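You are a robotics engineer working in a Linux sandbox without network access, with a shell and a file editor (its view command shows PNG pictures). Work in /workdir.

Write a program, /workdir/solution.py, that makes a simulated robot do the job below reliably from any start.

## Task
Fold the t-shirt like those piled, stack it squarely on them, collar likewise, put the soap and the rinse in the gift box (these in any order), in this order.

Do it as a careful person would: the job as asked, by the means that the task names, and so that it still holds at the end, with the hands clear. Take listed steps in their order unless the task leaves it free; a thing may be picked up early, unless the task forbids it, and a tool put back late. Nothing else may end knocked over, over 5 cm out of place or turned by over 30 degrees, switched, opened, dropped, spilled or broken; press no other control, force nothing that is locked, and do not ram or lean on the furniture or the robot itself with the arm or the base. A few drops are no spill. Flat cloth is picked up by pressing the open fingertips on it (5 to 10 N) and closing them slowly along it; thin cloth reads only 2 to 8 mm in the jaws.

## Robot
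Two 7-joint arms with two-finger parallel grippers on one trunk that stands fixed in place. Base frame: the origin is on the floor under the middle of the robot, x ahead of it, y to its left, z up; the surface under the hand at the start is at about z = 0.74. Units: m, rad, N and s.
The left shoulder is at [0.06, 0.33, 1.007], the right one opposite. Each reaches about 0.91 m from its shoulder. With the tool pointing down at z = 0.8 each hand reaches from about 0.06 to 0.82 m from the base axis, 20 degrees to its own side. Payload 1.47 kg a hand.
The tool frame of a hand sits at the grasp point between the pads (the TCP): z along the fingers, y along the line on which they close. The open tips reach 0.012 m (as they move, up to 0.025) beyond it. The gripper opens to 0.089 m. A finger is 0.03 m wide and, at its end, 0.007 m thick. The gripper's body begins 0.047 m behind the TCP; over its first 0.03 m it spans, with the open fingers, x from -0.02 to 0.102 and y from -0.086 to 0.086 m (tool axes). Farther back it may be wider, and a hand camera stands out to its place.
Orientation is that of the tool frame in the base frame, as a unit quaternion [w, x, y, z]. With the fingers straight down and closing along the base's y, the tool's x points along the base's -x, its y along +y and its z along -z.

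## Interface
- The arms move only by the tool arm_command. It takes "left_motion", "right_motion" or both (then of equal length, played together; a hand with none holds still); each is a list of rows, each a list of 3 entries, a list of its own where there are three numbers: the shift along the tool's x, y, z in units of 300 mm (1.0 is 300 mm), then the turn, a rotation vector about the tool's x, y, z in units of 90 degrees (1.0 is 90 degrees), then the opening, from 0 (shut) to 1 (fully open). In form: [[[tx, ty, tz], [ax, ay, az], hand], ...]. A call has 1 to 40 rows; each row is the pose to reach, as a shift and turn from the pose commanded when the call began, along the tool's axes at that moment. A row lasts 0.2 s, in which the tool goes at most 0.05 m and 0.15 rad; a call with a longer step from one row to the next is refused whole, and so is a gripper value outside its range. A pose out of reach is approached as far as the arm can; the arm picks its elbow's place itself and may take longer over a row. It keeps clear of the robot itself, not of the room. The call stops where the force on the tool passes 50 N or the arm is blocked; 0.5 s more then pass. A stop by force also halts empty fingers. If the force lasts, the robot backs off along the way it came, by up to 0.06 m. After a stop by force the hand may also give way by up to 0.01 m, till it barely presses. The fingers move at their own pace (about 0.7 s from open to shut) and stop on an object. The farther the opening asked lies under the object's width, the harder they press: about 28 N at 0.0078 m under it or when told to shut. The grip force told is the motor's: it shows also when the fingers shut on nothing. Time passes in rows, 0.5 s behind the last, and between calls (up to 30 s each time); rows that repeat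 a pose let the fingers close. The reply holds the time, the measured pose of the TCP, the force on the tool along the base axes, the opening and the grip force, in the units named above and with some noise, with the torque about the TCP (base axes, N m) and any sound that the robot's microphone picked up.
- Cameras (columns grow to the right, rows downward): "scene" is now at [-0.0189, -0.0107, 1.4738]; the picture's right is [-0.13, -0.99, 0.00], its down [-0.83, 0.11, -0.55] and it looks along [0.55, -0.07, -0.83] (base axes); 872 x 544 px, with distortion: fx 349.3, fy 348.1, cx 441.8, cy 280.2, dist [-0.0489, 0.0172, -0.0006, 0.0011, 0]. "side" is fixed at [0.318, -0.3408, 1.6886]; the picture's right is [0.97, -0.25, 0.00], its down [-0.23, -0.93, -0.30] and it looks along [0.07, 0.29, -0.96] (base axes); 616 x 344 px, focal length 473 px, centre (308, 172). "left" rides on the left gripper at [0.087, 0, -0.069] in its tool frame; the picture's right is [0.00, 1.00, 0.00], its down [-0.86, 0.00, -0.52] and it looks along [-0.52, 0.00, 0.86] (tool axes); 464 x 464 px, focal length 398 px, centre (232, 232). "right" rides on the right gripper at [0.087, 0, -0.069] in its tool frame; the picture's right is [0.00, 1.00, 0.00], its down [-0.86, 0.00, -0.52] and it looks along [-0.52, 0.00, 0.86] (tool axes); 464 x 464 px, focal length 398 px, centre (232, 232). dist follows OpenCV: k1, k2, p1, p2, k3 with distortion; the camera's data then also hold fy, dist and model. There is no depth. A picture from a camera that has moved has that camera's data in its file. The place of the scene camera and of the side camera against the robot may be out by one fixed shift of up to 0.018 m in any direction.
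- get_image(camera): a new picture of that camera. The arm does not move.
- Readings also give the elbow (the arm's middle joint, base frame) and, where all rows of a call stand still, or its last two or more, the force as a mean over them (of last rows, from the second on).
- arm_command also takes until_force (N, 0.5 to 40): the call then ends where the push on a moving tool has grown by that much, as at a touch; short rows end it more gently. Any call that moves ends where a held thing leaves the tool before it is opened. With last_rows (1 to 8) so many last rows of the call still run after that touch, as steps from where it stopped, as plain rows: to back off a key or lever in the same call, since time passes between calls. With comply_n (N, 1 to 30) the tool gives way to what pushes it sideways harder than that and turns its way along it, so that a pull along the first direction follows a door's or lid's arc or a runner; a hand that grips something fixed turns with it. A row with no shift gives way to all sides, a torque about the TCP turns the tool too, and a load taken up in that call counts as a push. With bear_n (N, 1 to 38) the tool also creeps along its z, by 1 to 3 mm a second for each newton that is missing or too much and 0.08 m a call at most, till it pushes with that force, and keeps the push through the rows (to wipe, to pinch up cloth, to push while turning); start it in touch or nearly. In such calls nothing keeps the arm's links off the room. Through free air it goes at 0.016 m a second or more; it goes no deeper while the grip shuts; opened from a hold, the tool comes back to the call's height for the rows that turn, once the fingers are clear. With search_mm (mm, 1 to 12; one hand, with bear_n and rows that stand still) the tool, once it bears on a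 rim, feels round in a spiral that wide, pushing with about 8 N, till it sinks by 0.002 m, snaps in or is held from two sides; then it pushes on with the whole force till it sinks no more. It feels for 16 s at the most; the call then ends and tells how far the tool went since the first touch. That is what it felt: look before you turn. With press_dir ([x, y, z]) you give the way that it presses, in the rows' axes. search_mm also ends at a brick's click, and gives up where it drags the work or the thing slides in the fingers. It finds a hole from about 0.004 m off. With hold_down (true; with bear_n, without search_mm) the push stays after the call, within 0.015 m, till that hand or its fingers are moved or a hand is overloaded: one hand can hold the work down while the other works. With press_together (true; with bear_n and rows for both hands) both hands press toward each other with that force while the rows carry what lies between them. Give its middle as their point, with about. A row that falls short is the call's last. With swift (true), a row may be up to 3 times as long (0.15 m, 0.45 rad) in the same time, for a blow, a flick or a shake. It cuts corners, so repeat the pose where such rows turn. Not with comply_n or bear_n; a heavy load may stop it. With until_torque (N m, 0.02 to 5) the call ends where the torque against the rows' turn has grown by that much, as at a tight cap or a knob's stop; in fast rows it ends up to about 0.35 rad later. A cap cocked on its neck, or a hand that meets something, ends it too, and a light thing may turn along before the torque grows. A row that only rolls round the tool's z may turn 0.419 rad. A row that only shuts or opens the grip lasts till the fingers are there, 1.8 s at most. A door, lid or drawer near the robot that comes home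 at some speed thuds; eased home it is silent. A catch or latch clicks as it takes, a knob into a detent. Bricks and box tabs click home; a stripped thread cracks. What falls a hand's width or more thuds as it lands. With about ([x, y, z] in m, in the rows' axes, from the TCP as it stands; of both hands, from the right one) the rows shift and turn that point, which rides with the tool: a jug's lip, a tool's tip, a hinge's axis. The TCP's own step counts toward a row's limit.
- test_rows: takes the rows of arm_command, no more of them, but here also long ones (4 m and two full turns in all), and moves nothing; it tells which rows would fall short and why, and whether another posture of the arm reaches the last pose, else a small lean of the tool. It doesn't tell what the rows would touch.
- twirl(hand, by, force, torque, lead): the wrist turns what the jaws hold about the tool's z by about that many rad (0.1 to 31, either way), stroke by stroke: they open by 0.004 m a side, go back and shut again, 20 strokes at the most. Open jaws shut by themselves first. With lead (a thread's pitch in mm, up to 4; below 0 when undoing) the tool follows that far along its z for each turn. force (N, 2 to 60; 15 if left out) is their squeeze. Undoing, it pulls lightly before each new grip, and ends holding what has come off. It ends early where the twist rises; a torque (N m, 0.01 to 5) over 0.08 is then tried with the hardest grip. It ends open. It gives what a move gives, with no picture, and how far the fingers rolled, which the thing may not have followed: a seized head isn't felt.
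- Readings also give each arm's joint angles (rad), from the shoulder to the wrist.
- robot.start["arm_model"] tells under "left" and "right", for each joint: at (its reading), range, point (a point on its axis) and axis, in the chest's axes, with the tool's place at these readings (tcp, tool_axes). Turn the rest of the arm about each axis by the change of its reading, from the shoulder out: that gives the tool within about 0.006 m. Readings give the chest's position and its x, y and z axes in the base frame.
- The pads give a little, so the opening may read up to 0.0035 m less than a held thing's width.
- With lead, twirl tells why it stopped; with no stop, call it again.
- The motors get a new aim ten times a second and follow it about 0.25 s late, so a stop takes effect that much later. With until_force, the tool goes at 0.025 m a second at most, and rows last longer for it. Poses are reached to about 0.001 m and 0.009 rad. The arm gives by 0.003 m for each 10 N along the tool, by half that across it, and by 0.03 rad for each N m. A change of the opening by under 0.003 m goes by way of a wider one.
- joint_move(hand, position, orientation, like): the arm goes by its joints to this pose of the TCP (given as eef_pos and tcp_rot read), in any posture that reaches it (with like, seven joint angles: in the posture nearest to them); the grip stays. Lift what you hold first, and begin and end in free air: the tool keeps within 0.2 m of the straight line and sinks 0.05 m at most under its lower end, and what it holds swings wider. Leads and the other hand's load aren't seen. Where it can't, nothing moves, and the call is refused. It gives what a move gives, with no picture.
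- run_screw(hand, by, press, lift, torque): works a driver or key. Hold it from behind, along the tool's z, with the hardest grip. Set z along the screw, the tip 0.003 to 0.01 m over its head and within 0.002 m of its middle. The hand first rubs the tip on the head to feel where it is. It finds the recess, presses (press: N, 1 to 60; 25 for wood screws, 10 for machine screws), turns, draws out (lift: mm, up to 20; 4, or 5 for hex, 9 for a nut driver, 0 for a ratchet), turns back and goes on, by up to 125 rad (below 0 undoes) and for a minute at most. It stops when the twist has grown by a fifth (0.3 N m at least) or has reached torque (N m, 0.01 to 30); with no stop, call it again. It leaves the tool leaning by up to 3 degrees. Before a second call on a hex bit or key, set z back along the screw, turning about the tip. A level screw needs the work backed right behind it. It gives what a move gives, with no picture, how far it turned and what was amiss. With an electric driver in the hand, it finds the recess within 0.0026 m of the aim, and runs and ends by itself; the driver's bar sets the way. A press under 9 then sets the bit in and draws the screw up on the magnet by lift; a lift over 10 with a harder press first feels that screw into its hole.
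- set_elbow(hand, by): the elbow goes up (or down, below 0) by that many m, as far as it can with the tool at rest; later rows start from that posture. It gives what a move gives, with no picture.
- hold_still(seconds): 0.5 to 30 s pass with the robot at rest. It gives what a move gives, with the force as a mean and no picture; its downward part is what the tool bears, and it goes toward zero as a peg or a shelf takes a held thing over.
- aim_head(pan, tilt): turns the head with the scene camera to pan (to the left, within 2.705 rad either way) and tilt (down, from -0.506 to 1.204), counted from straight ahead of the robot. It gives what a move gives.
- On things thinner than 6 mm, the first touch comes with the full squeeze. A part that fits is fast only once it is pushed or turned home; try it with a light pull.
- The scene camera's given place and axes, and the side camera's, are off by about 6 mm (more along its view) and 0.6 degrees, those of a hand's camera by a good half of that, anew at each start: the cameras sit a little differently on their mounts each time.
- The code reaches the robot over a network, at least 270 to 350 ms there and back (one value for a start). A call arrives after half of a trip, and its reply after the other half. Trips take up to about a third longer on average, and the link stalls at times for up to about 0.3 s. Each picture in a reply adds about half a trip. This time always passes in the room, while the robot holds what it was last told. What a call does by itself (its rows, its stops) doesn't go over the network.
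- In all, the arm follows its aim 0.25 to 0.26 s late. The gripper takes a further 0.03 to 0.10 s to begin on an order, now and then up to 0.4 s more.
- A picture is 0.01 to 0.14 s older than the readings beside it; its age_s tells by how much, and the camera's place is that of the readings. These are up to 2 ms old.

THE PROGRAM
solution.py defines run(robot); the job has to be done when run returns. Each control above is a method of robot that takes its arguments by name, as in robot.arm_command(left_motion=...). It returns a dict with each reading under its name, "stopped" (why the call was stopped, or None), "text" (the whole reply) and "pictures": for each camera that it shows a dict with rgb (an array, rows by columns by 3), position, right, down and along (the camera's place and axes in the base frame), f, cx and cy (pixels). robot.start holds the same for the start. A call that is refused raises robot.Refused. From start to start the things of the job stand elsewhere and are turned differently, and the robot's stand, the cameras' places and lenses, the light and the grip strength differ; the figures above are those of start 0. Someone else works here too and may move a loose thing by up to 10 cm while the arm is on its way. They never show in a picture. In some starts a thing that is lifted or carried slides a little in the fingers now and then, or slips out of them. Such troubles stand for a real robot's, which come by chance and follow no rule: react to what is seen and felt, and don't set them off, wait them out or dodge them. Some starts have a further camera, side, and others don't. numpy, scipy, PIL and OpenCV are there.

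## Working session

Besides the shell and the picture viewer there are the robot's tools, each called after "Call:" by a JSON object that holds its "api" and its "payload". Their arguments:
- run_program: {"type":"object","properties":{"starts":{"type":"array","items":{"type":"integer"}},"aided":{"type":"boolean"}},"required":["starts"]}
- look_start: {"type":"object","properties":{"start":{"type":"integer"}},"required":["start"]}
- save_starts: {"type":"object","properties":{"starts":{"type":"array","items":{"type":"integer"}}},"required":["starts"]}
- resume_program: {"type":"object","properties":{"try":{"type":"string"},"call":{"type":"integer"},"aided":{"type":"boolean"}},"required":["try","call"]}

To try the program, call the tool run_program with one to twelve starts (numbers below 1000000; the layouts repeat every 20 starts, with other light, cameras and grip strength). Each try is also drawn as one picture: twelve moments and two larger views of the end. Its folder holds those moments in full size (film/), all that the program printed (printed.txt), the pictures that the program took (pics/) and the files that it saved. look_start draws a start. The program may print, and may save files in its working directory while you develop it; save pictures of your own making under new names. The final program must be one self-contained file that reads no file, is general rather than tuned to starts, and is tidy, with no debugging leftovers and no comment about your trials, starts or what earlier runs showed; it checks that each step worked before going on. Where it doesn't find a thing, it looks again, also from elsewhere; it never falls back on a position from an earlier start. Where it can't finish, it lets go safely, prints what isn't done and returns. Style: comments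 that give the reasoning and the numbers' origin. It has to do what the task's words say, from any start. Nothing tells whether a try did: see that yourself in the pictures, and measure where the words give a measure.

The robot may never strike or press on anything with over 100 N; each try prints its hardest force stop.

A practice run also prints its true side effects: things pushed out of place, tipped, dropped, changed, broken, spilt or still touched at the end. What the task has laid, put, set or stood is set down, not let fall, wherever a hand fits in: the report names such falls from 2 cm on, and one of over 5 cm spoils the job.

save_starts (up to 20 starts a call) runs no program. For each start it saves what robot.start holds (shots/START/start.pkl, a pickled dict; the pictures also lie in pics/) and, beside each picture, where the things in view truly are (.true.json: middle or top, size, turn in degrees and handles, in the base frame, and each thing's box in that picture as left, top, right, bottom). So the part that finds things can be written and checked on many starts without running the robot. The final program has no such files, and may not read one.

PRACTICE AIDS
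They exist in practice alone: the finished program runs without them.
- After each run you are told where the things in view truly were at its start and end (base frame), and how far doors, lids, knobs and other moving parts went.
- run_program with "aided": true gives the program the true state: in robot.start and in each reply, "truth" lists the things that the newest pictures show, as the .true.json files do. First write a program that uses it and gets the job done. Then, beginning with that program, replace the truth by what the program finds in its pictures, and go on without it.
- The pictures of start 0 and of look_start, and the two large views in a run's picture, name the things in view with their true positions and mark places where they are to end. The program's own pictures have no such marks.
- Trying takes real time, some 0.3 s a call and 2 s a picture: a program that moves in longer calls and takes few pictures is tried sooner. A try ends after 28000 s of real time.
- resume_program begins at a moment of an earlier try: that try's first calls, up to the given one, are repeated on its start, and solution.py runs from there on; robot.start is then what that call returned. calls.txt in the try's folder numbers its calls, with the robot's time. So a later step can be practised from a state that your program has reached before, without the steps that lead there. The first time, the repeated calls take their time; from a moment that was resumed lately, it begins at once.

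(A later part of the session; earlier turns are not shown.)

```bash
cd /workdir; cat src/e_*.py src/f_*.py
```

```text
# ---------------------------------------------------------------- getting about and looking

PARKED = {'left': [0.50, 0.42, 1.0], 'right': [0.50, -0.42, 1.0]}
EASY_POSTURE = [0, 0.2, 0, 1.5, 0, 1.3, 0]
CAMERA_IN_TOOL, CAMERA_SLANT = np.array([0.087, 0, -0.069]), 0.54
HIGH, LOW = 0.58, 0.32
LOOKOUTS = np.array([(0.5, -0.33), (0.55, 0), (0.5, 0.33), (0.65, -0.45), (0.4, -0.15), (0.65, 0.4)])
FINDERS = {'gift box': find_box, 'rinse': find_rinse, 'soap': find_soap}
X = {}


class Bench:
    """The robot at its table, with what it has seen there."""

    def __init__(self, robot):
        self.robot, self.arms = robot, Arms(robot)
        self.gains, self.things = {}, {}
        self.edge = self.lane = self.beside_box = self.box_home = None

    def blocks(self, *without):
        return [block for name, block in self.things.items() if name not in without]

    def lane_beside(self, box):
        """From and to which y the table is free between the box and the pile, whose board stands out a little."""
        return box.corners()[:, 1].max(), self.things['pile'].corners(0.015)[:, 1].min()

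    def travel(self, way, first=()):
        """A brisk move through free air; the hands go one after the other if together they could meet."""
        routes = [[way]]
        if len(way) == 2:
            turns, shifts = ({h: {k: v for k, v in goal.items() if (k == 'yaw') == turning} for h, goal in way.items()}
                             for turning in (True, False))
            routes += [[{a: way[a]}, {b: way[b]}] for a, b in (HANDS, HANDS[::-1])] + [[turns, shifts], [shifts, turns]]
        route = max(routes, key=lambda route: min(self.arms.nearest_approach([*first, *route]), 0.022))
        return self.arms.move(*first, *route, step=0.075, swift=True, tag='travel')

    def away(self):
        return [hand for hand in HANDS if norm(self.arms.tip(hand) - PARKED[hand]) > 0.02]

    def park(self):
        """Takes the hands to their sides, and unwinds an arm whose upper arm has rolled far from its middle."""
        away = self.away()
        if away:
            low = {h: dict(z=TABLE + HOVER) for h in away if self.arms.tip(h)[2] < TABLE + 0.1}
            self.travel({h: dict(p=PARKED[h], yaw=math.pi, lean=(0, 0), gap=FULL_GAP) for h in away}, [low] if low else [])
        for hand in HANDS:
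            if abs(self.arms.reply[hand + '_joint angles'][2]) > 0.5:
                self.arms.unwind(hand, EASY_POSTURE)

    def approach(self, way):
        """Travels to the way's goals; by way of the parking places if the arms could meet."""
        if len(set(self.away()) | set(way)) == 2 or any(abs(self.arms.reply[h + '_joint angles'][2]) > 1 for h in way):
            self.park()
        return self.travel(way)

    def picture(self, camera):
        cam = dict(self.robot.get_image(camera=camera)['pictures'][camera])
        for key in ('position', 'right', 'down', 'along'):
            cam[key] = np.array(cam[key], float)
        gain = white_balance(cam['rgb'])
        if gain is not None:
            self.gains[camera] = gain
        cam['gain'] = self.gains.get(camera, np.ones(3))
        return cam

    @staticmethod
    def hand_for(xy):
        return 'left' if xy[1] > 0.1 else 'right'

    def look_down(self, xy, height=HIGH, hand=None, z=TABLE):
        """A picture from straight over a place, or from as near to that as the hand reaches."""
        hand = hand or self.hand_for(xy)
        toward = unit(SHOULDER[hand][:2] - xy)
        for back in np.arange(0, 0.5, 0.02):
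            lean = np.array([CAMERA_SLANT, 0]) - toward * math.atan2(back, height)
            tip = xyz(xy + back * toward, z + height) + attitude(math.pi, lean) @ ([0, 0, TIP] - CAMERA_IN_TOOL)
            if arm_shape(hand, tip, math.pi, lean[None], FULL_GAP)[1][0] < MAX_STRETCH:
                break
        self.approach({hand: dict(p=tip, yaw=math.pi, lean=lean, gap=FULL_GAP)})
        return self.picture(hand)

    def locate(self, name):
        """Finds a thing from close above; where it is not at its last place, from high over the table first."""
        finder, thing = FINDERS[name], self.things.get(name)
        for lookout in [None] + ([thing.centre] if thing else []) + list(LOOKOUTS):
            if lookout is not None:
                thing = finder(self.look_down(lookout), lookout, 0.33)
            for _ in range(3):
                if thing is None:
                    break
                aim = thing.centre
                thing = finder(self.look_down(aim, LOW), aim, 0.16)
                if thing and norm(thing.centre - aim) < 0.02:
                    self.things[name] = thing
                    log('located', name, thing)
                    return thing
        raise Trouble(f'the {name} is not to be seen')

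    def overview(self, z):
        """The whole table from the head, with all dyed cloth marked."""
        self.park()
        view = View(self.picture('scene'), (0.55, 0), 0.7, z, 0.004)
        if not view.dyed().any():
            raise Trouble('no t-shirt is to be seen')
        view.set_cloth(view.dyed())
        return view

    def stock_pose(self, cam, centre, z):
        view = View(cam, centre, 0.26, z)
        if not view.dyed().any():
            return Pose(centre, 0, FRONT, math.inf)
        view.set_cloth(view.dyed())
        return STOCK.find(view, (FRONT,))

    def locate_pile(self):
        """The top shirt's place and collar; its height follows from the parallax between two views."""
        z, aims = TABLE + 0.06, [self.things['pile'].centre] if 'pile' in self.things else []
        for aim in aims + [None] + list(LOOKOUTS[::-1]):
            if aim is None:
                aim = STOCK.find(self.overview(z), (FRONT,)).at(STOCK.anchor)
            cams = [self.look_down(aim + [0, side], 0.5, 'left' if aim[1] > -0.1 else 'right') for side in (0.07, -0.07)]
            poses = [self.stock_pose(cam, aim, z) for cam in cams]
            if max(pose.misfit for pose in poses) < 0.2:
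                seen = np.array([xyz(pose.at(STOCK.anchor), z) for pose in poses])
                heights = np.arange(TABLE, TABLE + 0.16, 0.001)
                points = np.array([[slide(cam, point, h) for cam, point in zip(cams, seen)] for h in heights])
                centre = points[np.argmin(norm(points[:, 0] - points[:, 1]))].mean(0)
                angle = heading(poses[0].ev + poses[1].ev) + STOCK_SKEW
                self.things['pile'] = Block(centre, angle, FOLDED + 0.01, centre[2] + 0.005)
                log('pile', self.things['pile'], poses)
                return self.things['pile']
        raise Trouble('the pile is not to be seen')

    def survey(self):
        self.robot.aim_head(pan=0, tilt=0.95)
        self.travel(each(HANDS, z=1.05, yaw=math.pi))
        self.locate_pile()
        # The cutting mat lies along the table's near edge, 0.02 m from it.
        view = View(self.look_down(np.array([0.45, 0]), hand='left'), (0.45, 0))
        self.edge = view.grid[opened(greenish(view.rgb), 2), 0].min() - 0.02
        for name in FINDERS:
            self.locate(name)
        aim = self.things['gift box'].centre + [0.1, -0.14]
        self.beside_box = View(self.look_down(aim), aim)
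        rag = find_rag(self.beside_box)
        if rag:
            self.things['rag'] = rag
        log('survey', self.edge, self.things)
# ---------------------------------------------------------------- soap and rinse

BOX_WALL, BOX_FLOOR = 0.003, TABLE + 0.013
NARROW_LANE, WIDE_LANE = 0.42, 0.465


class Gift:
    """The soap or the rinse, handled by one hand."""

    def __init__(self, bench, name):
        self.bench, self.arms, self.name = bench, bench.arms, name
        self.hand = self.size = self.foot = None
        self.attempts = 0

    def held(self):
        return self.size[1] - 0.008 < self.arms.gap(self.hand) < self.size[1] + 0.006

    def move(self, **goal):
        return self.arms.move({self.hand: goal}, step=0.03, tag=self.name)

    def feel_down(self, near, lowest):
        """Lowers the hand until it touches, slowly from the height near on, and tells the height reached."""
        self.arms.move({self.hand: dict(z=near), 'step': 0.005}, {self.hand: dict(z=lowest), 'step': 0.0015}, until_force=2.5, tag='feel')
        return self.arms.tip(self.hand)[2]

    def withdraw(self, gap):
        self.move(gap=gap)
        self.move(z=TABLE + 0.14)

    def best_hold(self, thing, height):
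        """The way to the thing, the opening, and the thing's size across and along the closing line."""
        others, holds = self.bench.blocks(self.name), [(thing.angle + math.pi / 2, thing.size, 0)]
        if self.name == 'soap':
            holds.append((thing.angle, thing.size[::-1], 0.6))
        elif thing.size[0] == thing.size[1]:
            holds = [(closing, thing.size, 0) for closing in np.arange(8) * math.pi / 8]
        options = []
        for (closing, size, extra), (slack, risk) in itertools.product(holds, ((0.022, 0), (0.013, 0.3))):
            gap = size[1] + slack
            cost, ways, _ = plan([[Stop(xyz(thing.centre, height), closing, pinch=True, gap=gap)]], others, (self.hand,))
            fingers = Block(thing.centre, closing, (gap + 0.014, 0.03), height).corners()
            rim = np.vstack([np.linspace(*fingers[:2], 3), np.linspace(*fingers[2:], 3)])
            room = min(block.distance(rim).min() for block in others)
            options.append((cost + extra + risk + 100 * max(0.012 - room, 0), ways[0], gap, size))
        return min(options, key=lambda option: option[0])[1:]

    def pick(self):
        thing = self.bench.things[self.name]
        self.hand, tall = self.bench.hand_for(thing.centre), thing.top > TABLE + 0.06
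        self.foot = 0.028 if tall else 0.004
        way, gap, self.size = self.best_hold(thing, TABLE + self.foot)
        self.bench.approach(amended(way, z=TABLE + 0.13, gap=gap))
        # Someone may have moved it while the hand was on its way.
        again = FINDERS[self.name](self.bench.picture(self.hand), thing.centre, 0.08)
        if again is None or norm(again.centre - thing.centre) > 0.014:
            log('moved', again)
            return False
        self.move(z=thing.top + 0.008)
        # Flat things are gripped just above what they lie on, be it the table or a board.
        low = self.feel_down(*((TABLE + self.foot,) * 2 if tall else (TABLE + 0.012, TABLE - 0.008)))
        if low < thing.top - 0.012:
            self.move(z=low + (0 if tall else TIP - tip_reach(gap) + self.foot))
            self.move(gap=0)
            if self.held():
                return True
        self.withdraw(gap)
        return False

    def carry(self, xy, closing):
        """Takes the thing over xy without tilting it, as low as what lies on the way allows."""
        start, others = self.arms.state[self.hand].copy(), self.bench.blocks(self.name)
        path = np.linspace(start[:2], xy, 20)
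        z = max([TABLE + 0.02] + [block.top for block in others if block.distance(path).min() < 0.055]) + 0.018 + self.foot
        goal = xyz(xy, TABLE + 0.01 + self.foot)

        def lean(yaw):
            return norm(start[4:6]) * along(heading(start[4:6]) + yaw - start[3])

        def cost(yaw):
            return twist(self.hand, goal, yaw) + strain(self.hand, goal, yaw, lean(yaw)[None], self.size[1], others)[1][0]
        yaws = np.linspace(start[3], min(closing + math.pi * np.arange(-3.5, 5), key=cost), 6)
        swing = [{self.hand: dict(p=xyz(place, z), yaw=yaw, lean=lean(yaw))} for place, yaw in zip(np.linspace(start[:2], xy, 6), yaws)]
        arrived = self.arms.move(*swing, step=0.03, tag='carry')
        self.bench.things[self.name].centre = self.arms.tip(self.hand)[:2]
        return arrived and self.held()

    def set_down(self, ground, fussy=False):
        """Lowers the thing until it bears, and lets go; if fussy, not where it bears too high up."""
        rest, start = ground + self.foot, self.arms.tip(self.hand)[2]
        if self.held() and self.feel_down(rest + 0.008, rest - 0.025) > rest + 0.016 and fussy and self.held():
            self.move(z=start)
            return False
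        self.withdraw(self.size[1] + 0.01)
        return True

    def free_place(self, *zones):
        """A spot of bare table near the gift box that is out of the zones, within easy reach and roomy for the hand."""
        view, other = self.bench.beside_box, self.bench.things['rinse' if self.name == 'soap' else 'soap']
        bare = np.pad(closed(opened(bare_table(view), 2), 5), 1).astype(np.uint8)
        room = cv2.distanceTransform(bare, cv2.DIST_L2, 5)[1:-1:4, 1:-1:4].ravel() * view.res
        spots = view.grid[::4, ::4].reshape(-1, 2)
        flaws = [5 * (0.05 - room), np.abs(norm(spots - SHOULDER[self.bench.hand_for(view.centre)][:2]) - 0.47) - 0.18,
                 (0.11 - other.distance(spots)) / 2] + [0.065 - block.distance(spots) for block in self.bench.blocks(self.name) + list(zones)]
        return spots[np.argmin(norm(spots - self.bench.things['gift box'].centre) + 15 * np.maximum(flaws, 0).sum(0))]

    def put_down_at(self, spot):
        if self.held():
            self.carry(spot, self.arms.state[self.hand][3] + math.pi / 2)
        self.set_down(TABLE)

    def put_aside(self, *zones):
        """Takes the thing out of the zones that the shirt and the box will sweep."""
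        for _ in range(4):
            spot = self.free_place(*zones)
            here, there = np.min([zone.distance([self.bench.things[self.name].centre, spot]) for zone in zones], 0)
            if here > min(0.03, there - 0.02):
                return
            if self.pick():
                self.put_down_at(spot)
            self.bench.locate(self.name)

    def place_in(self, box):
        """The place and closing line in the box that leave most room round the thing and the opening fingers."""
        length, width = self.size
        rim = np.array([(a * length / 2, b * width / 2) for a in (-1, 0, 1) for b in (-1, 1)]
                       + [(a * 0.015, b * (width / 2 + 0.014)) for a in (-1, 0, 1) for b in (-1, 1)])
        inside = [block for block in self.bench.blocks(self.name, 'gift box') if box.distance(block.centre) < 0]
        steps = np.arange(-0.05, 0.051, 0.002)
        offsets = np.array(list(itertools.product(steps, steps)))
        options = []
        for turn in (math.pi / 2, 0):
            ev = along(box.angle + turn)
            points = (box.centre + offsets @ box.axes)[:, None] + rim @ np.array([ev, left_of(ev)])
            room = np.min([-box.distance(points) - BOX_WALL] + [block.distance(points) for block in inside], 0).min(1)
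            # The first thing goes toward a corner, to leave the other half free.
            merit = room if inside else np.minimum(room, 0.009) + offsets @ [0.1, 0.03]
            options.append((merit.max(), offsets[merit.argmax()], box.angle + turn + math.pi / 2))
        _, offset, closing = max(options, key=lambda option: option[0])
        return box.centre + offset @ box.axes, closing

    def box_stays(self, box):
        """Whether the brown that the hand's camera sees past the fingers still lies within the box's outline."""
        view = View(self.bench.picture(self.hand), box.centre, 0.2, RIM)
        brown = opened(cardboard(view), 3)
        log('box stays', brown.sum(), view.covered_by(box, 0.008)[brown].mean())
        return brown.sum() > 200 and view.covered_by(box, 0.008)[brown].mean() > 0.93

    def packed(self):
        return self.bench.things['gift box'].distance(self.bench.things[self.name].corners(-0.008)).max() < -BOX_WALL

    def pack(self):
        """Tries once to put the thing in the gift box; if the box has moved or is in the way, it goes beside it."""
        box, spot = self.bench.things['gift box'], self.free_place()
        self.attempts += 1
        if self.pick() and not (self.carry(*self.place_in(box)) and self.box_stays(box) and self.set_down(BOX_FLOOR, fussy=True)):
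            self.put_down_at(spot)


def box_berth(bench):
    """Where the gift box is to stand during the folding: in its place, or as near to it as leaves the shirt a lane."""
    box, view = bench.things['gift box'], bench.beside_box
    if np.ptp(bench.lane_beside(box)) > NARROW_LANE:
        return box
    table = cv2.convexHull(view.grid[opened(bare_table(view) | greenish(view.rgb), 6)].astype(np.float32))
    options = [(math.inf, box)]
    for shift in itertools.product(np.arange(-0.2, 0.21, 0.01), np.arange(-0.25, -0.02, 0.01)):
        moved = Block(box.centre + shift, box.angle, box.size, box.top)
        if (moved.corners()[:, 0].min() > bench.edge + 0.02 and all(cv2.pointPolygonTest(table, tuple(c), True) > 0.01 for c in moved.corners())
                and all(min(moved.distance(b.corners()).min(), b.distance(moved.corners()).min()) > 0.02 for b in bench.blocks(*FINDERS))):
            options.append((norm(shift) + 5 * max(WIDE_LANE - np.ptp(bench.lane_beside(moved)), 0), moved))
    return min(options, key=lambda option: option[0])[1]


def move_box(bench, goal):
    """Carries the empty gift box by the middle of one wall, until a fresh picture shows it at the goal."""
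    arms = bench.arms
    for _ in range(4):
        box = bench.locate('gift box')
        if norm(goal - box.centre) < 0.015:
            return True
        options, others = [], bench.blocks('gift box')
        for axis, side in itertools.product((0, 1), (-1, 1)):
            wall = box.centre + side * box.axes[axis] * (box.size[axis] - BOX_WALL) / 2
            track = [Stop(xyz(xy, TABLE + 0.022), heading(box.axes[axis]), pinch=True, gap=0.03) for xy in (wall, wall + goal - box.centre)]
            cost, ways, hands = plan([track], others)
            room = min(block.distance(stop.point) for block in others for stop in track)
            # A long wall is nearer to the box's middle, so the box sags less.
            options.append((cost + 100 * max(0.04 - room, 0) + (axis == 0), ways[0], hands[0]))
        _, way, hand = min(options, key=lambda option: option[0])
        path = np.linspace(box.centre, goal, 8)
        lift = max([0.02] + [block.top - TABLE + 0.015 for block in others if block.distance(path).min() < box.size[0] / 2 + 0.01])
        bench.approach(amended(way, z=TABLE + 0.13, gap=0.03))
        arms.move({hand: dict(z=RIM + 0.012)}, tag='box')
        if arms.move(way, step=0.005, until_force=4, tag='box') and arms.move({hand: dict(gap=0)}, tag='box'):
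            arms.move({hand: dict(by=[0, 0, lift])}, {hand: dict(by=xyz(goal - box.centre, 0))}, step=0.02, tag='box')
            arms.move({hand: dict(z=TABLE + 0.035)}, {hand: dict(z=TABLE + 0.008), 'step': 0.002}, step=0.005, until_force=2.5, tag='box')
        arms.move({hand: dict(gap=0.02)}, tag='box')
        arms.move({hand: dict(z=TABLE + 0.14)}, tag='box')
    return False


def fill_box(bench, gifts):
    """Packs until fresh pictures show all gifts in the box; one that failed twice lets the other go first."""
    for attempts_left in range(10, -1, -1):
        for name in FINDERS:
            bench.locate(name)
        missing = [gift for gift in gifts if not gift.packed()]
        if not missing:
            return
        if attempts_left:
            min(missing, key=lambda gift: gift.attempts // 2).pack()
    raise Trouble(' and '.join(gift.name for gift in missing) + ' would not go into the gift box')
```

```bash
cd /workdir; cat src/g_*.py
```

```text
# ---------------------------------------------------------------- handling the shirt

PINCH_GAP, CARRY_GAP = 0.04, 0.05
GRIP_SPACING = 0.136
FARTHEST_PINCH = 0.76
PACKET_HEIGHT = 0.018


class Shirt:
    def __init__(self, bench):
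        self.bench, self.arms = bench, bench.arms
        self.spot, self.last_grips, self.trailing, self.face = None, [], None, None

    # ---- seeing

    def loose_cloth(self, view):
        """The largest piece of dyed cloth beside the pile, or None."""
        mask = view.dyed() & ~view.covered_by(self.bench.things['pile'], 0.01) & ~view.covered_by(self.bench.things['rinse'])
        parts = blobs(opened(mask, 1))
        return parts[0] if parts and parts[0].sum() * view.res ** 2 > 0.013 else None

    def look(self, height=HIGH):
        """A view from above with the shirt's outline, taken again until the shirt is well within it."""
        for _ in range(4):
            if self.spot is None:
                view = self.bench.overview(TABLE + 0.02)
                cloth = self.loose_cloth(view)
                self.spot = np.array([self.bench.edge + 0.25, 0]) if cloth is None else view.grid[cloth].mean(0)
            view = View(self.bench.look_down(self.spot, height, 'left' if self.spot[1] > -0.2 else 'right'), self.spot)
            cloth = self.loose_cloth(view)
            if cloth is None:
                self.spot, height = None, HIGH
                continue
            view.set_cloth(cloth)
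            middle = (view.outline.min(0) + view.outline.max(0)) / 2
            off, self.spot = norm(middle - self.spot), middle
            if off < 0.04 or (off < 0.12 and not (grown(cloth, 2) & ~view.seen).any()):
                log('view', view)
                return view
        raise Trouble('the t-shirt is not to be seen')

    def room(self, points, *without):
        """How far points are from what a pinch must keep off; the pile's board is 0.025 m wider than the pile."""
        points = np.asarray(points)
        return np.min([points[..., 0] - self.bench.edge + 0.015] + [block.distance(points) - 0.02 * (name == 'pile')
                      for name, block in self.bench.things.items() if name not in without], 0)

    def best_lie(self):
        """Where the shirt is to be folded: on its front, in the middle of the lane, with the collar toward the robot.

        Folded in half from there it heads like the pile. Its hem goes as far out as the hands work well."""
        right, left = self.bench.lane
        spare = max((left - right - 0.54) / 2, 0)
        middle = (left + right) / 2
        return Pose((np.clip(self.bench.edge + 0.46, X.get('hem', 0.73), 0.80) + HEM_V, middle - np.clip(middle, -spare, spare)), math.pi, BACK)

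    def middle(self):
        return np.array([self.bench.edge + 0.24, self.best_lie().origin[1]])

    def work_zone(self):
        return Block(self.best_lie().at((0, -0.04)), 0, (0.58, 0.47), TABLE)

    # ---- gripping

    def pinch(self, way, gap=PINCH_GAP, thick=0.004, force=6):
        """Presses the open fingertips on the cloth at the way's points and closes them; lets go if that fails."""
        hands = list(way)
        floor = max(goal['p'][2] for goal in way.values()) - (TIP - tip_reach(gap))
        if len(hands) == 1:
            self.bench.park()
        if not (self.bench.approach(amended(way, z=floor + HOVER, gap=gap)) and self.arms.move(each(hands, z=floor + 0.055), tag='down')):
            return False
        self.arms.move(each(hands, z=floor + thick + 0.005), until_force=5, tag='touch')
        above = max(self.arms.tip(hand)[2] for hand in hands) - floor
        if above < thick + 0.03:
            self.arms.move({**each(hands), 'rows': 2 + math.ceil(max(above, 0) / 0.005)}, each(hands, gap=0), bear_n=force, tag='pinch')
            if len(self.holding(hands)) == len(hands):
                return True
        self.let_go(hands, gap)
        return False

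    def holding(self, hands):
        return [hand for hand in hands if 0.001 < self.arms.gap(hand) < 0.025]

    def let_go(self, hands, gap=PINCH_GAP):
        self.arms.move(each(hands, gap=gap), each(hands, by=[0, 0, 0.03]), each(hands, by=[0, 0, HOVER - 0.04]), tag='release')

    def sweep_off(self, hands, way):
        """Lets go of a rim and leaves outward, which smooths the cloth out instead of plucking it up."""
        self.arms.move(each(hands, gap=0.025), each(hands, by=xyz(0.025 * way, 0.004)), each(hands, by=xyz(0.02 * way, 0.03)),
                       each(hands, by=[0, 0, HOVER - 0.04]), tag='sweep')

    def give_up_hold(self, hands):
        """After a slip or a snag: lets the cloth that is still held down toward the middle of the free table."""
        held = self.holding(hands)
        if held:
            shift = self.middle() - np.mean([self.arms.tip(hand)[:2] for hand in held], 0)
            self.arms.move(each(held, by=xyz(shift / 2, 0)),
                           {h: dict(p=xyz(self.arms.tip(h)[:2] + shift, TABLE + 0.05)) for h in held}, tag='give up')
        self.let_go(hands)
        self.spot, self.trailing, self.last_grips = None, None, []

    # ---- spreading

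    def hang_and_lay(self, grips, closings, span, layouts, straighten=False):
        """Picks the cloth up at two points, pulls it taut between the hands and lays it out.

        A layout is (heading of the line from the first grip to the second, path of their middle, steps, extra cost).
        The path begins where the cloth hangs; steps are the row lengths toward its further points."""
        grips = np.array(grips)
        middle, line, apart = grips.mean(0), heading(grips[1] - grips[0]), norm(grips[1] - grips[0])
        slack = min(apart, span - 0.03)
        options = []
        for layout in layouts:
            goal, path, _, extra = layout
            turn = wrap(goal - line)
            ends = [c + turn + (wrap(line - c, math.pi) if straighten else 0) for c in closings]
            tracks = []
            for side, grip, start, end in zip((-0.5, 0.5), grips, closings, ends):
                track = [Stop(xyz(grip, TABLE + 0.002), start, pinch=True, gap=PINCH_GAP), Stop(xyz(grip, TABLE + 0.1), start)]
                for s, rise in ((0.3, 0.6), (0.65, 0.95), (1, 1)):
                    place = middle + s * (path[0][:2] - middle) + side * (apart + s * (slack - apart)) * along(line + s * turn)
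                    track.append(Stop(xyz(place, TABLE + rise * (path[0][2] - TABLE)), start + s * (end - start)))
                tracks.append(track + [Stop(p + xyz(side * span * along(goal), 0), end) for p in path[1:]])
            cost, ways, hands = plan(tracks, self.bench.blocks())
            options.append((cost + extra, ways, hands, layout))
        _, ways, hands, (goal, path, steps, _) = min(options, key=lambda option: option[0])
        log('lay plan', [round(o[0], 2) for o in options], hands, goal)
        self.last_grips, self.trailing = list(grips), None
        if not self.pinch(ways[0]):
            return False
        outward = dict(zip(hands, (xyz(-along(goal), 0), xyz(along(goal), 0))))
        laid = self.arms.move(*ways[1:5], tag='lift') and len(self.holding(hands)) == 2
        if laid:
            self.arms.move({h: dict(by=outward[h] * (span + 0.02 - slack) / 2) for h in hands}, until_force=2.0, tag='stretch')
            # The hands stop a little late, so they give 0.008 m back.
            reached = (self.arms.tip(hands[1]) - self.arms.tip(hands[0])) @ outward[hands[1]] - 0.008
            rest = [{'step': step, **{h: {**way[h], 'p': way[h]['p'] + outward[h] * (reached - span) / 2} for h in hands}}
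                    for way, step in zip(ways[5:], steps)]
            laid = len(self.holding(hands)) == 2 and self.arms.move(*rest, swift=max(steps) > 0.05, tag='lay')
        if not laid:
            self.give_up_hold(hands)
            return False
        self.last_grips, self.trailing = [self.arms.tip(h)[:2] for h in hands], unit((path[1] - path[-1])[:2])
        self.spot = path[-1][:2] + 0.18 * self.trailing
        self.let_go(hands)
        return True

    def crosswise(self, path, extra):
        """The ways to lay the shirt across the table; path holds (y from the middle, height)."""
        right, left = self.bench.lane
        limit = (left - right) / 2 - 0.035
        return [(goal, [xyz(self.middle() + [ahead, way * min(y, limit)], TABLE + z) for y, z in path], [0.045] * len(path), extra + 10 * abs(ahead))
                for goal in (0, math.pi) for way in (-1, 1) for ahead in (0, -0.025, 0.05)]

    def shake_out(self, view):
        """Hangs the shirt by two of its corners and lays it across the table, to bring the hem to light."""
        tips = [tip for tip in sharp_tips(view) if self.room(tip[0] + 0.015 * tip[1]) > 0.025]

        def merit(pair):
            (a, _, blunt_a), (b, _, blunt_b) = pair
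            if not self.last_grips:
                return norm(a - b) - 0.5 * (blunt_a + blunt_b)
            # Once the shirt is drawn out, neighbouring corners open it; opposite ones only make a rope of it.
            sideways = (view.outline - a) @ left_of(unit(b - a))
            again = all(norm(np.array(self.last_grips) - point).min() < 0.06 for point in (a, b))
            return min(norm(a - b), 0.3) - 0.5 * (blunt_a + blunt_b) - 1.5 * min(sideways.max(), -sideways.min()) - 0.15 * again
        pairs = [pair for pair in itertools.combinations(tips, 2) if norm(pair[0][0] - pair[1][0]) > 0.13]
        if not pairs:
            return self.draw_out(view)
        pair = max(pairs, key=merit)
        log('tips', pair)
        layouts = self.crosswise(X.get('path1', ((-0.18, 0.33), (-0.1, 0.29), (0.18, 0.12), (0.15, 0.012))), 0)
        return self.hang_and_lay([point + 0.015 * inward for point, inward, _ in pair],
                                 [heading(left_of(inward)) for _, inward, _ in pair], X.get('span1', 0.32), layouts)

    def draw_out(self, view):
        """Lifts the shirt by one point so that it falls open, and draws it out along the free table."""
        points = view.grid[opened(view.cloth, 4) | ~view.cloth.any()]
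        points = points[self.room(points) > min(0.04, self.room(points).max() - 0.002)]
        self.hang_from(xyz(points[np.argmin(norm(points - view.grid[view.cloth].mean(0)))], TABLE + 0.002))

    def hang_from(self, grip):
        path = [xyz(self.middle() + [x, 0], TABLE + z) for x, z in ((-0.14, 0.52), (-0.12, 0.4), (0.14, 0.12), (0.2, 0.02))]
        options = []
        for closing in (0, math.pi / 2):
            track = [Stop(grip, closing, pinch=True, gap=PINCH_GAP), Stop(grip + [0, 0, 0.3], closing)] + [Stop(p, closing) for p in path]
            options.append(plan([track], self.bench.blocks()))
        _, ways, hands = min(options, key=lambda option: option[0])
        if self.pinch(ways[0], thick=0.015):
            shakes = [{**amended(ways[2], by=[0, 0, drop]), 'step': 0.12} for drop in (-0.12, 0, -0.12, 0)]
            if (self.arms.move(*ways[1:3], tag='lift') and self.arms.move(*shakes, swift=True, tag='shake')
                    and self.arms.move(*ways[3:], tag='lay')):
                self.let_go(hands)
            else:
                self.give_up_hold(hands)
        self.spot, self.trailing, self.last_grips = None, None, []

    def lay_by_hem(self, corners):
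        """Hangs the shirt by the ends of its hem close to the robot and draws it out over the table, front down."""
        lie = self.best_lie()
        log('hem', corners, lie)
        course = X.get('path2', ((0.52, 0.47, 0), (0.47, 0.40, 0.045), (0.10, 0.05, 0.045), (0, 0.01, 0.03)))
        path = [xyz(lie.at((0, HEM_V + 0.012 + v)), TABLE + z) for v, z, _ in course]
        across = self.crosswise(((0, 0.45), (-0.14, 0.38), (-0.14, 0.22), (0, 0.05), (0.14, 0.012)), 20)
        return self.hang_and_lay([point + 0.025 * inward + 0.012 * up for point, inward, up in corners], [heading(c[1]) for c in corners],
                                 0.28, [(heading(lie.eu), path, [step for _, _, step in course[1:]], 0)] + across, straighten=True)

    def open_hem(self, view, body):
        """The hem's corners, if the lower part of the shirt lies open enough to tell them."""
        guesses = [(SKIRT.refine(view, body), 0.3)] if body.misfit < 0.3 else []
        guesses.append((SKIRT.find(view), 0.22))
        if self.trailing is not None:
            # What trailed behind the hands is most likely the hem, so a poorer match will do there.
            guesses.append((SKIRT.find(view, toward=heading(-self.trailing)), 0.42))
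        log('hem guesses', guesses)
        for pose, limit in guesses:
            corners = hem_corners(view, pose)
            if (pose.misfit < limit and 0.22 < norm(corners[0][0] - corners[1][0]) < 0.37
                    and all(self.room(point + 0.025 * inward + 0.012 * up) > 0.022 for point, inward, up in corners)):
                return corners
        return None

    def spread(self):
        """Works on the shirt until it lies flat on its front at the best lie; returns the view and the pose."""
        hem_lays, lie = 0, self.best_lie()
        for _ in range(X.get('lays', 10)):
            view = self.look()
            body = BODY.find(view)
            log('fit', body, view.cloth.sum() * view.res ** 2)
            if (body.face == BACK and body.misfit < 0.11 + 0.025 * hem_lays and abs(wrap(body.angle - lie.angle)) < 0.3
                    and norm(body.origin - lie.origin) < 0.05):
                return view, body
            corners = self.open_hem(view, body)
            if corners:
                hem_lays += self.lay_by_hem(corners)
                self.trailing = None
            else:
                self.shake_out(view)
        raise Trouble('the t-shirt would not lie flat')

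    # ---- folding

    def fold_over(self, edges, ends, thick, land, limit=math.inf):
        """Takes the cloth's rim at the points edges, with one finger beside it, and lays it on the points ends.

        Where two hands would be too cramped for the limit, only the last point is taken."""
        inset, tracks = PINCH_GAP / 2 - 0.006, []
        for edge, end in zip(edges, ends):
            way, reach = unit(end - edge), norm(end - edge)
            start, finish = edge + inset * way, end - 0.016 * way
            track = [Stop(xyz(start, TABLE + 0.002), heading(way), pinch=True, gap=PINCH_GAP, tilt=11 * thick)]
            for angle in np.linspace(0, math.pi, 6)[1:]:
                # A flattened arc keeps the cloth slack, so that the part on the table is not dragged.
                s = ((1 - math.cos(angle)) / 2 + angle / math.pi) / 2
                height = 0.004 + land * s + 0.78 * math.sin(angle) * max(reach / 2 - inset, 0.015)
                track.append(Stop(xyz(start + s * (finish - start), TABLE + height), heading(way)))
            tracks.append(track)
        cost, ways, hands = plan(tracks, self.bench.blocks())
        log('fold plan', round(cost, 2), hands, edges, ends)
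        if cost > limit and len(tracks) == 2:
            _, ways, hands = plan(tracks[1:], self.bench.blocks())
        if not self.pinch(ways[0], PINCH_GAP, thick, 6 if thick < 0.008 else 8):
            return False
        if not self.arms.move(*ways[1:], tag='fold'):
            # After a slip the other hand goes to the nearer end of its arc.
            self.arms.move(min(amended(ways[0], by=[0, 0, land]), ways[-1],
                               key=lambda goal: sum(norm(goal[h]['p'] - self.arms.tip(h)) for h in hands)), tag='rescue')
        self.sweep_off(hands, way)
        return True

    def loose_rims(self, view, pose, side, beyond):
        """Where one side of the shirt reaches beyond a line: a grip (u, v) near the hem and one on the sleeve."""
        uv = pose.uv(view.outline)
        low = uv[np.argmax(np.where(uv[:, 1] < -0.12, side * uv[:, 0] - 1.3 * uv[:, 1], -9)), 1] + 0.022
        high = np.clip(uv[np.argmax(np.where(np.abs(uv[:, 1] - 0.06) < 0.08, side * uv[:, 0], -9)), 1] - 0.012, 0.02, 0.10)
        rims = []
        for best, shifts in ((low, np.arange(0, 0.09, 0.006)), (high, np.arange(-0.06, 0.061, 0.006))):
            # Where a rim lies too near to the box or the pile, the grip moves along it or in from it.
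            trials = [(2 * inside + abs(shift) - 2 * side * u, (u - side * inside, best + shift))
                      for shift in shifts for u in [extent(view, pose, 0, best + shift)[int(side > 0)]] for inside in np.arange(0, 0.08, 0.005)]
            places = np.array([place for _, place in sorted(trials)])
            grips = pose.at(places - [side * 0.014, 0])
            free = places[(side * places[:, 0] > beyond) & (self.room(grips) > 0.03) & (grips[:, 0] < FARTHEST_PINCH)]
            if len(free):
                rims.append(free[0])
        return rims

    def fold_side(self, view, pose, side, crease):
        """Folds one side in at u = side * crease, and again what still stands out by much."""
        for margin in (0.025, 0.035, 0.04, 0.04):
            rims = self.loose_rims(view, pose, side, crease + margin)
            if not rims:
                break
            rims = rims[::X.get('order', 1)]
            aim = side * (crease + X.get('roll', 0.005))
            self.fold_over([pose.at(rim) for rim in rims], [pose.at((2 * aim - u, v)) for u, v in rims], 0.004, 0.008, X.get('solo', 12))
            view = self.look()
            report(view, pose, 'side')
        return view

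    def fold_half(self, view, pose):
        """Lays the collar end on the hem end, which turns the front up."""
        for _ in range(3):
            middle = np.median([extent(view, pose, 0, v).mean() for v in (0, 0.04, 0.08, 0.11)])
            target = np.median([extent(view, pose, 0, v).mean() for v in (-0.22, -0.18, -0.14)])
            hem, neck = extent(view, pose, 1, middle, 0.07)
            if neck - hem < 0.34:
                break
            mirror = min(2 * (neck - FOLDED[0]), hem + neck)
            shoulders = [(middle + u, extent(view, pose, 1, middle + u)[1]) for u in (-GRIP_SPACING / 2, GRIP_SPACING / 2)]
            self.fold_over([pose.at(s) for s in shoulders], [pose.at((u - middle + target, mirror - v)) for u, v in shoulders], 0.009, 0.014)
            self.spot = pose.at((0, -0.13))
            view = self.look(0.5)
            report(view, pose, 'half')
        return view

    def fold(self, leeway):
        """Folds the shirt in thirds and then in half; returns the packet, or None if it is not like the stock."""
        view, pose = self.spread()
        report(view, pose, 'flat')
        half = FOLDED[1] / 2
        first = -1
        view = self.fold_side(view, pose, first, half)
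        shifted = HALVES[-first].refine(view, pose)
        log('shifted', shifted)
        if shifted.misfit < 0.25:
            pose = shifted
        done = np.median([first * extent(view, pose, 0, v)[int(first > 0)] for v in (-0.2, -0.12, -0.04, 0.04, 0.1)])
        view = self.fold_side(view, pose, -first, np.clip(FOLDED[1] - done, half - 0.015, half + 0.005))
        view = self.fold_half(view, pose)
        return self.packet(view, leeway)

    def packet(self, view, leeway):
        """The folded shirt as a Block headed toward its collar, if size, shape and face are those of the stock."""
        face, outline = STOCK.find(view, (FRONT,)), rectangle(view.outline, TABLE + PACKET_HEIGHT)
        angle = face.angle + wrap(outline.angle - face.angle, math.pi / 2)
        local = Pose(outline.centre, angle, FRONT)
        across = np.median([extent(view, local, 0, v) for v in np.linspace(-0.08, 0.06, 6)], 0)
        lengthwise = np.array([np.median([extent(view, local, 1, u)[0] for u in (-0.05, 0, 0.05)]), extent(view, local, 1, 0, 0.07)[1]])
        packet = Block(local.at((across.mean(), lengthwise.mean())), angle, (np.ptp(lengthwise), np.ptp(across)), outline.top)
        stray = packet.distance(view.outline).max()
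        log('packet', packet, face, 'stray', stray)
        if face.misfit < 0.3 * leeway and np.abs(packet.size - FOLDED).max() < 0.025 * leeway and stray < 0.025 * leeway:
            self.face = face.uv(packet.centre), packet.angle - face.angle
            return packet
        return None

    # ---- stacking

    def plan_carry(self, packet, angle, beyond, short):
        """The hands' ways with the packet, to lie at this heading and so much short of the pile's middle.

        It hangs down so far beyond the pile's far edge before it is drawn back over it."""
        pile, base, inset = self.bench.things['pile'], packet.top - PACKET_HEIGHT, CARRY_GAP / 2 - 0.007
        reach, turn = packet.size[0] - inset, wrap(angle - packet.angle)
        grip = packet.centre - along(packet.angle) * (packet.size[0] / 2 - inset)
        goal = pile.centre - along(angle) * (packet.size[0] / 2 - inset + short - X.get('ahead', 0.008))
        rise = [xyz(grip + along(packet.angle) * reach * d, base + 0.002 + reach * h) for d, h in ((0, 0), (0.08, 0.3), (0.35, 0.8))]
        flight = [xyz(xy, pile.top + reach + 0.03) for xy in np.linspace(grip + 0.6 * reach * along(packet.angle),
                                                                         goal + (reach - 0.008 + beyond) * along(angle), 3)]
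        arc = (((reach - 0.008 + beyond) / reach, 0.8), (0.65, 0.65), (0.25, 0.3), (0.08, 0.08)) if beyond else ((0.9, 0.97), (0.6, 0.78), (0.25, 0.42), (0.06, 0.1))
        fall = [xyz(goal + along(angle) * reach * d, pile.top + 0.008 + reach * h) for d, h in (*arc, (0, 0))]
        headings = packet.angle + turn * np.array([0, 0, 0, 0, 0.5] + [1] * 6)
        return plan([[Stop(point + xyz(side * GRIP_SPACING * left_of(along(a)), 0), a, *((True, CARRY_GAP, 0.2) if point is rise[0] else ()))
                      for point, a in zip(rise + flight + fall, headings)] for side in (0.5, -0.5)], self.bench.blocks())

    def stack(self, packet):
        """Lifts the packet by the ends of its fold, which keeps it shut and flat, and draws it onto the pile.

        Where the far hand falls short, the packet is let down directly, then a little askew or short."""
        pile, options = self.bench.things['pile'], []
        for (beyond, short, extra), skew in itertools.product(((0.03, 0, 0), (0, 0, 4), (0, 0.012, 9)), (0, -0.06, 0.06, -0.12, 0.12)):
            option = self.plan_carry(packet, pile.angle + skew, beyond, short)
            if option:
                options.append((option[0] + extra + 600 * skew ** 2, *option[1:], (beyond, short, skew)))
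        cost, ways, hands, what = min(options, key=lambda option: option[0])
        log('carry plan', round(cost, 2), hands, what)
        if not self.pinch(ways[0], CARRY_GAP, PACKET_HEIGHT):
            return False
        if self.arms.move(*ways[1:6], tag='carry') and len(self.holding(hands)) == 2 and self.arms.move(*ways[6:], step=0.03, tag='lay'):
            self.sweep_off(hands, -along(pile.angle))
            return True
        self.give_up_hold(hands)
        return False

    def packet_on_pile(self, packet, leeway):
        """Among the stock the packet has no outline of its own, so its spiral tells where it lies."""
        pile = self.bench.things['pile']
        z = pile.top + PACKET_HEIGHT - 0.005
        view = View(self.bench.look_down(pile.centre, 0.45, z=z), pile.centre, z=z)
        if not view.dyed().any():
            return None
        view.set_cloth(blobs(view.dyed())[0])
        face, (middle, skew) = STOCK.find(view, (FRONT,)), self.face
        laid = Block(face.at(middle), face.angle + skew, packet.size, pile.top + PACKET_HEIGHT)
        stray = np.minimum(pile.distance(view.outline), laid.distance(view.outline)).max()
        log('view', view)
        log('stacked', face, laid, 'off', (laid.centre - pile.centre) @ pile.axes.T, math.degrees(wrap(laid.angle - pile.angle)), 'stray', stray)
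        return laid if face.misfit < 0.3 * leeway and stray < 0.025 * leeway else None

    def on_table(self):
        self.spot = None
        return self.loose_cloth(self.bench.overview(TABLE + 0.02)) is not None

    def stack_squarely(self, packet, leeway):
        pile = self.bench.locate_pile()
        for lenience in (1, 1.25, 1.5):
            laid = self.stack(packet) or packet.top > pile.top
            if self.on_table():
                packet = self.packet(self.look(0.5), leeway)
            else:
                packet = self.packet_on_pile(packet, leeway) if laid else None
                if packet and max(norm(packet.centre - pile.centre) / 0.025, abs(wrap(packet.angle - pile.angle)) / 0.17) < lenience:
                    return True
            if packet is None:
                break
        return False

    def fold_and_stack(self):
        """A fold or a stack that fails the check is shaken open and done again, with a milder check each time."""
        for leeway in X.get('leeways', (1, 1.25, 1.5, 2)):
            if leeway > 1:
                pile = self.bench.things['pile']
                self.draw_out(self.look()) if self.on_table() else self.hang_from(xyz(pile.centre, pile.top))
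            packet = self.fold(leeway)
            if packet and self.stack_squarely(packet, leeway):
                return
        raise Trouble('the t-shirt would not come to lie folded on the pile')
```

```bash
cd /workdir; cat src/h_*.py src/dev.py src/exp.py; cat lg.sh sheet.py fake.py t3.py
```

```text
# ---------------------------------------------------------------- the job

def work(robot):
    bench = Bench(robot)
    shirt, soap, rinse = Shirt(bench), Gift(bench, 'soap'), Gift(bench, 'rinse')

    def prepare():
        bench.survey()
        box, berth = bench.things['gift box'], box_berth(bench)
        bench.lane = bench.lane_beside(berth)
        log('berth', bench.lane, berth)
        for gift in (rinse, soap):
            gift.put_aside(shirt.work_zone(), *([] if berth is box else [berth]))
        if berth is not box:
            bench.box_home = box.centre
            move_box(bench, berth.centre)
            bench.lane = bench.lane_beside(bench.things['gift box'])

    def pack():
        if bench.box_home is not None and not move_box(bench, bench.box_home):
            print('The gift box could not be put back in its place.')
        fill_box(bench, [soap, rinse])

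    # The soap goes in first: the gripper's body would meet a bottle that stands in the box.
    steps = [('look over the table and make room', prepare), ('fold the t-shirt and stack it on the pile', shirt.fold_and_stack),
             ('put the soap and the rinse in the gift box', pack)]
    if X.get('nocloth'): del steps[1]
    try:
        while steps:
            steps[0][1]()
            steps.pop(0)
    except (Trouble, robot.Refused) as trouble:
        print(f'Stopped: {trouble}. Not done: ' + '; '.join(name for name, _ in steps) + '.')
    bench.park()
import os, time, pickle
N = int(os.getcwd().split('start')[-1].split('_')[0]) if 'start' in os.getcwd() else 0
T0 = time.time(); NV = [0]
def P(*a):
    with open('log.txt', 'a') as f: print(*a, file=f)
def log(*a):
    if a and isinstance(a[0], Arms):
        s = a[0]; L = s.reply
        def one(h):
            st = s.state[h]; e = arm_shape(h, st[:3], st[3], st[None, 4:6], 0.04)[0][0, -2]
            return f"{h[0]}:{np.round(st[:3],3).tolist()} y={st[3]:.2f} l={np.round(st[4:6],2).tolist()} g={s.gap(h):.4f} F={s.force(h).tolist()} e={norm(e-L[h+'_elbow']):.2f}"
        R = {h: a[3].get(h) or [s.state[h]] * len(next(iter(a[3].values()))) for h in HANDS}
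        def cl(p, q):
            B = [arm_shape(h, r[:3], r[3], r[None, 4:6], r[6])[0][0] for h, r in zip(HANDS, (p, q))]
            return (norm(B[0][:, None] - B[1]) - RADII[:, None] - RADII).min()
        c = min(cl(p, q) for p, q in zip(R['left'], R['right']))
        P(f"c={c:.2f}[{time.time()-T0:5.0f}s t={L['t']:.1f}] {a[1]} {'STOP' if L['stopped'] else ''}{' SHORT' if a[2] else ''}", one('left'), one('right'))
        for l in L['text'].split('\n'):
            if l and not any(l.startswith(k) for k in ('t:', 'left_', 'right_', 'chest', 'head pan', 'left joints', 'right joints')): P('   >', l[:200])
    elif a and a[0] == 'view':
        if time.time() - T0 > X.get('limit', 1e9): X['limit'] = 1e9; late = True
        else: late = False
        v = a[1]; im = np.clip(v.rgb, 0, 255).astype(np.uint8).copy()
        cv2.imwrite(f'view{NV[0]:02d}.png', im[..., ::-1]); pickle.dump((v.cam, v.centre, v.z), open(f'view{NV[0]:02d}.pkl', 'wb')); P('view', NV[0], np.round(v.centre, 3)); NV[0] += 1
        if late: raise Trouble('dev time limit')
    else:
        with np.printoptions(precision=3, suppress=True): P(*a)
def report(view, pose, tag):
    log(tag, pose, '\n   u:', {v: np.round(extent(view, pose, 0, v) * 1000).tolist() for v in (-0.24, -0.18, -0.12, -0.06, 0, 0.06, 0.11)},
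        '\n   v:', {u: np.round(extent(view, pose, 1, u) * 1000).tolist() for u in (-0.14, -0.07, 0, 0.07, 0.14)})
def run(robot):
    X.update(limit=2400, solo=-1, order=1 if N % 2 == 0 else -1)
    V = N // 20
    if V == 14: X.update(path2=((0.27, 0.47, 0), (0.50, 0.50, 0.12), (0.48, 0.45, 0.1), (0.30, 0.12, 0.12), (0.08, 0.03, 0.06), (0, 0.01, 0.04)))
    if V == 15: X.update(solo=6, order=1)
    work(robot)
grep -vE "\] look|^view|\] over|\] travel" /workdir/runs/$1/log.txt | sed 's/np.float64//g; s/array//g; s/, /,/g; s/ e=[0-9.]*//g; s/l=\[-*0.0,-*0.0\] //g; s/l:\[0.5,0.42,1.0\][^r]*r:/r:/; s/r:\[0.5,-0.42,1.0\].*//; s/^c=[0-9.-]*\[ *[0-9]*s /[/' | grep -v "^   >" | cut -c1-${2:-200}
import sys
from dv import *
run=sys.argv[1]; starts=sys.argv[2].split(','); S=int(sys.argv[3]) if len(sys.argv)>3 else 230; sel=sys.argv[4] if len(sys.argv)>4 else ':'
rows=[]
for s in starts:
    fs=eval('sorted(glob.glob(f"runs/{run}_start{s}/view*.png"))['+sel+']')
    rows.append([lab(cv2.resize(cv2.imread(f)[30:-30,30:-30,::-1],(S,S),interpolation=cv2.INTER_AREA),s+':'+f[-6:-4]) for f in fs])
n=max(map(len,rows)); z=np.zeros((S,S,3),np.uint8)
save('a',grid([im for r in rows for im in r+[z]*(n-len(r))],n))
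# kinematic dry run with canned pictures, to catch plain bugs
import sys,pickle,os,json
from sv import *
class Fake:
    class Refused(Exception): pass
    def __init__(s,start):
        s.start=pickle.load(open(f'/workdir/shots/{start}/start.pkl','rb')); s.r=dict(s.start); s.r['stopped']=None; s.width=0.004
    def aim_head(s,**k): return s.r
    def joint_move(s,**k): return s.r
    def arm_command(s,**k):
        r=dict(s.r,stopped=None,text='')
        for h in HANDS:
            if h+'_motion' not in k: continue
            m=k[h+'_motion']; assert len(m)<=40
            w,x,y,z=r[h+'_tcp_rot']; R=Rotation.from_quat([x,y,z,w]); pp=np.zeros(3); pr=Rotation.identity(); f=3 if k.get('swift') else 1
            for t,a,g in m:
                t=np.array(t)*0.3; q=Rotation.from_rotvec(np.array(a)*math.pi/2)
                assert norm(t-pp)<=0.05*f and (pr.inv()*q).magnitude()<=0.15*f; pp,pr=t,q
            r[h+'_eef_pos']=(np.array(r[h+'_eef_pos'])+R.apply(pp)).tolist(); q=(R*pr).as_quat(); r[h+'_tcp_rot']=[q[3],*q[:3]]; r[h+'_finger_gap']=max(g*0.089,s.width); n=len(m)
        r['t']+=0.2*n+0.8; s.r=r; return r
def setup(n):
    D,T,p=survey(n); r=Fake(n); b=Bench(r)
    b.things['pile']=Block(p.centre,p.angle,FOLDED+0.01,0.812)
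    for name in ('soap','rinse'): b.things[name]=FINDERS[name](D[name],np.array(T[name]['centre'][:2]),0.16)
    b.things['gift box']=find_box(D['R'],(0.5,-0.33),0.33) or find_box(D['C'],(0.5,0),0.33)
    b.edge={16:0.35,2:.3,7:.3,9:.3,14:.3,1:.25,3:.25,12:.25,18:.25}.get(n,0.2)
    b.beside_box=View(D['R'],(0.5,-0.33))
    b.lane=b.lane_beside(b.things['gift box'])
    b.travel(each(HANDS, z=1.05, yaw=math.pi)); b.park()
    return r,b,D,T
def cam_of(f):
    cam=pickle.load(open(f,'rb'))[0]; g=white_balance(cam['rgb']); cam['gain']=g if g is not None else cam_of.g; cam_of.g=cam['gain']; return cam
if __name__=='__main__':
    os.makedirs('/tmp/f',exist_ok=True)
    r,b,D,T=setup(8); cams=[cam_of(f) for f in sorted(glob.glob('runs/006_start48/view*.pkl'))]
    c=np.array([0.503,-0.003,0]); M=np.diag([-1.,-1,1])
    for cam in cams:
        cam['position']=c+M@(cam['position']-c)
        for k in ('right','down','along'): cam[k]=M@cam[k]
    os.chdir('/tmp/f'); open('log.txt','w')
    sh=Shirt(b); i=[0]
    b.picture=lambda c: D['head'] if c=='scene' else cams[min(i[0],6)]
    orig=Shirt.pinch
    def pinch(s,*a,**k): i[0]+=1; return orig(s,*a,**k)
    Shirt.pinch=pinch; b.locate_pile=lambda:b.things['pile']; sh.on_table=lambda:False
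    X['leeways']=(1,)
    try: sh.fold_and_stack()
    except Trouble as t: print(t)
    sh.stack(Block((0.62,0),0.1,FOLDED,TABLE+0.018))
    sh.hang_from(xyz(b.things['pile'].centre,0.812))
    i[0]=0; sh.draw_out(sh.look())
    b.locate=lambda n:b.things[n]
    print(move_box(b,b.things['gift box'].centre+[0,-0.08]))
    for name,w in (('soap',0.04),('rinse',0.035)):
        g=Gift(b,name); b.picture=lambda c:D[name]; r.width=w; g.put_aside(sh.work_zone()); g.pack(); print(g.packed())
from fake import *
import devcore,time
os.makedirs('/tmp/f',exist_ok=True)
L=[]
devcore.log=lambda *a: L.append(a) if isinstance(a[0],str) else None
ims=[]
for n in range(20):
    r,b,D,T=setup(n); sh=Shirt(b)
    rag=find_rag(b.beside_box)
    if rag: b.things['rag']=rag
    lane=b.lane_beside(b.things['gift box']); be=box_berth(b); pk=None if be is b.things['gift box'] else be.centre; b.lane=b.lane_beside(be); v=b.beside_box; im=img(v)
    def draw(bl,c): cv2.polylines(im,[np.array([pt(v,q) for q in bl.corners()])],True,c,1)
    for bl in b.blocks(): draw(bl,(255,255,0))
    draw(be,(255,0,0))
    lie=sh.best_lie(); z=sh.work_zone(); draw(z,(0,255,255)); s=''
    for name in ('rinse','soap'):
        g=Gift(b,name)
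        if min(z.distance(b.things[name].centre),9 if pk is None else be.distance(b.things[name].centre))<0.03:
            p=g.free_place(z,be); s+=f' {name}->{None if p is None else np.round(p,2)}'
            if p is not None: b.things[name].centre=p; draw(b.things[name],(255,0,0))
    cv2.polylines(im,[np.array([pt(v,q) for q in lie.at(OUTLINE)])],True,(255,255,255),1)
    b.things['gift box']=be
    ims.append(lab(im,str(n)))
    Shirt.pinch=lambda *a,**k: False
    L.clear(); t=time.time()
    sh.stack(Block(lie.at((0,-0.163)),0,FOLDED,TABLE+0.018)); t=time.time()-t
    for side in (-1,1):
        rims=[(side*0.162,max(-0.252,lie.origin[0]-0.76)),(side*0.2,0.06)]
        sh.fold_over([lie.at(r) for r in rims],[lie.at((side*0.2-u,v)) for u,v in rims],0.004,0.008)
    sh.fold_over([lie.at((u,0.157)) for u in (-.068,.068)],[lie.at((u,-0.261)) for u in (-.068,.068)],0.009,0.014)
    for sgn in (1,-1):
      for fl in (1,-1):
        m=sh.middle(); cs=[(m+[fl*k*0.16,sgn*0.16],np.array([-fl*k,0.]),np.array([0,-sgn*1.])) for k in (-1,1)]
        sh.lay_by_hem(cs)
    print(n,'lane %.3f'%(lane[1]-lane[0]),pk if pk is None else np.round(pk,2),np.round(lie.origin,2),s,'| carry',L[0][1],L[0][3],'%.1fs'%t,'| folds',[float(l[1]) for l in L if l[0]=='fold plan'],'| lay',[(float(l[1][0]),float(min(l[1][1:]))) for l in L if l[0]=='lay plan'])
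save('a',grid(ims,5))
```

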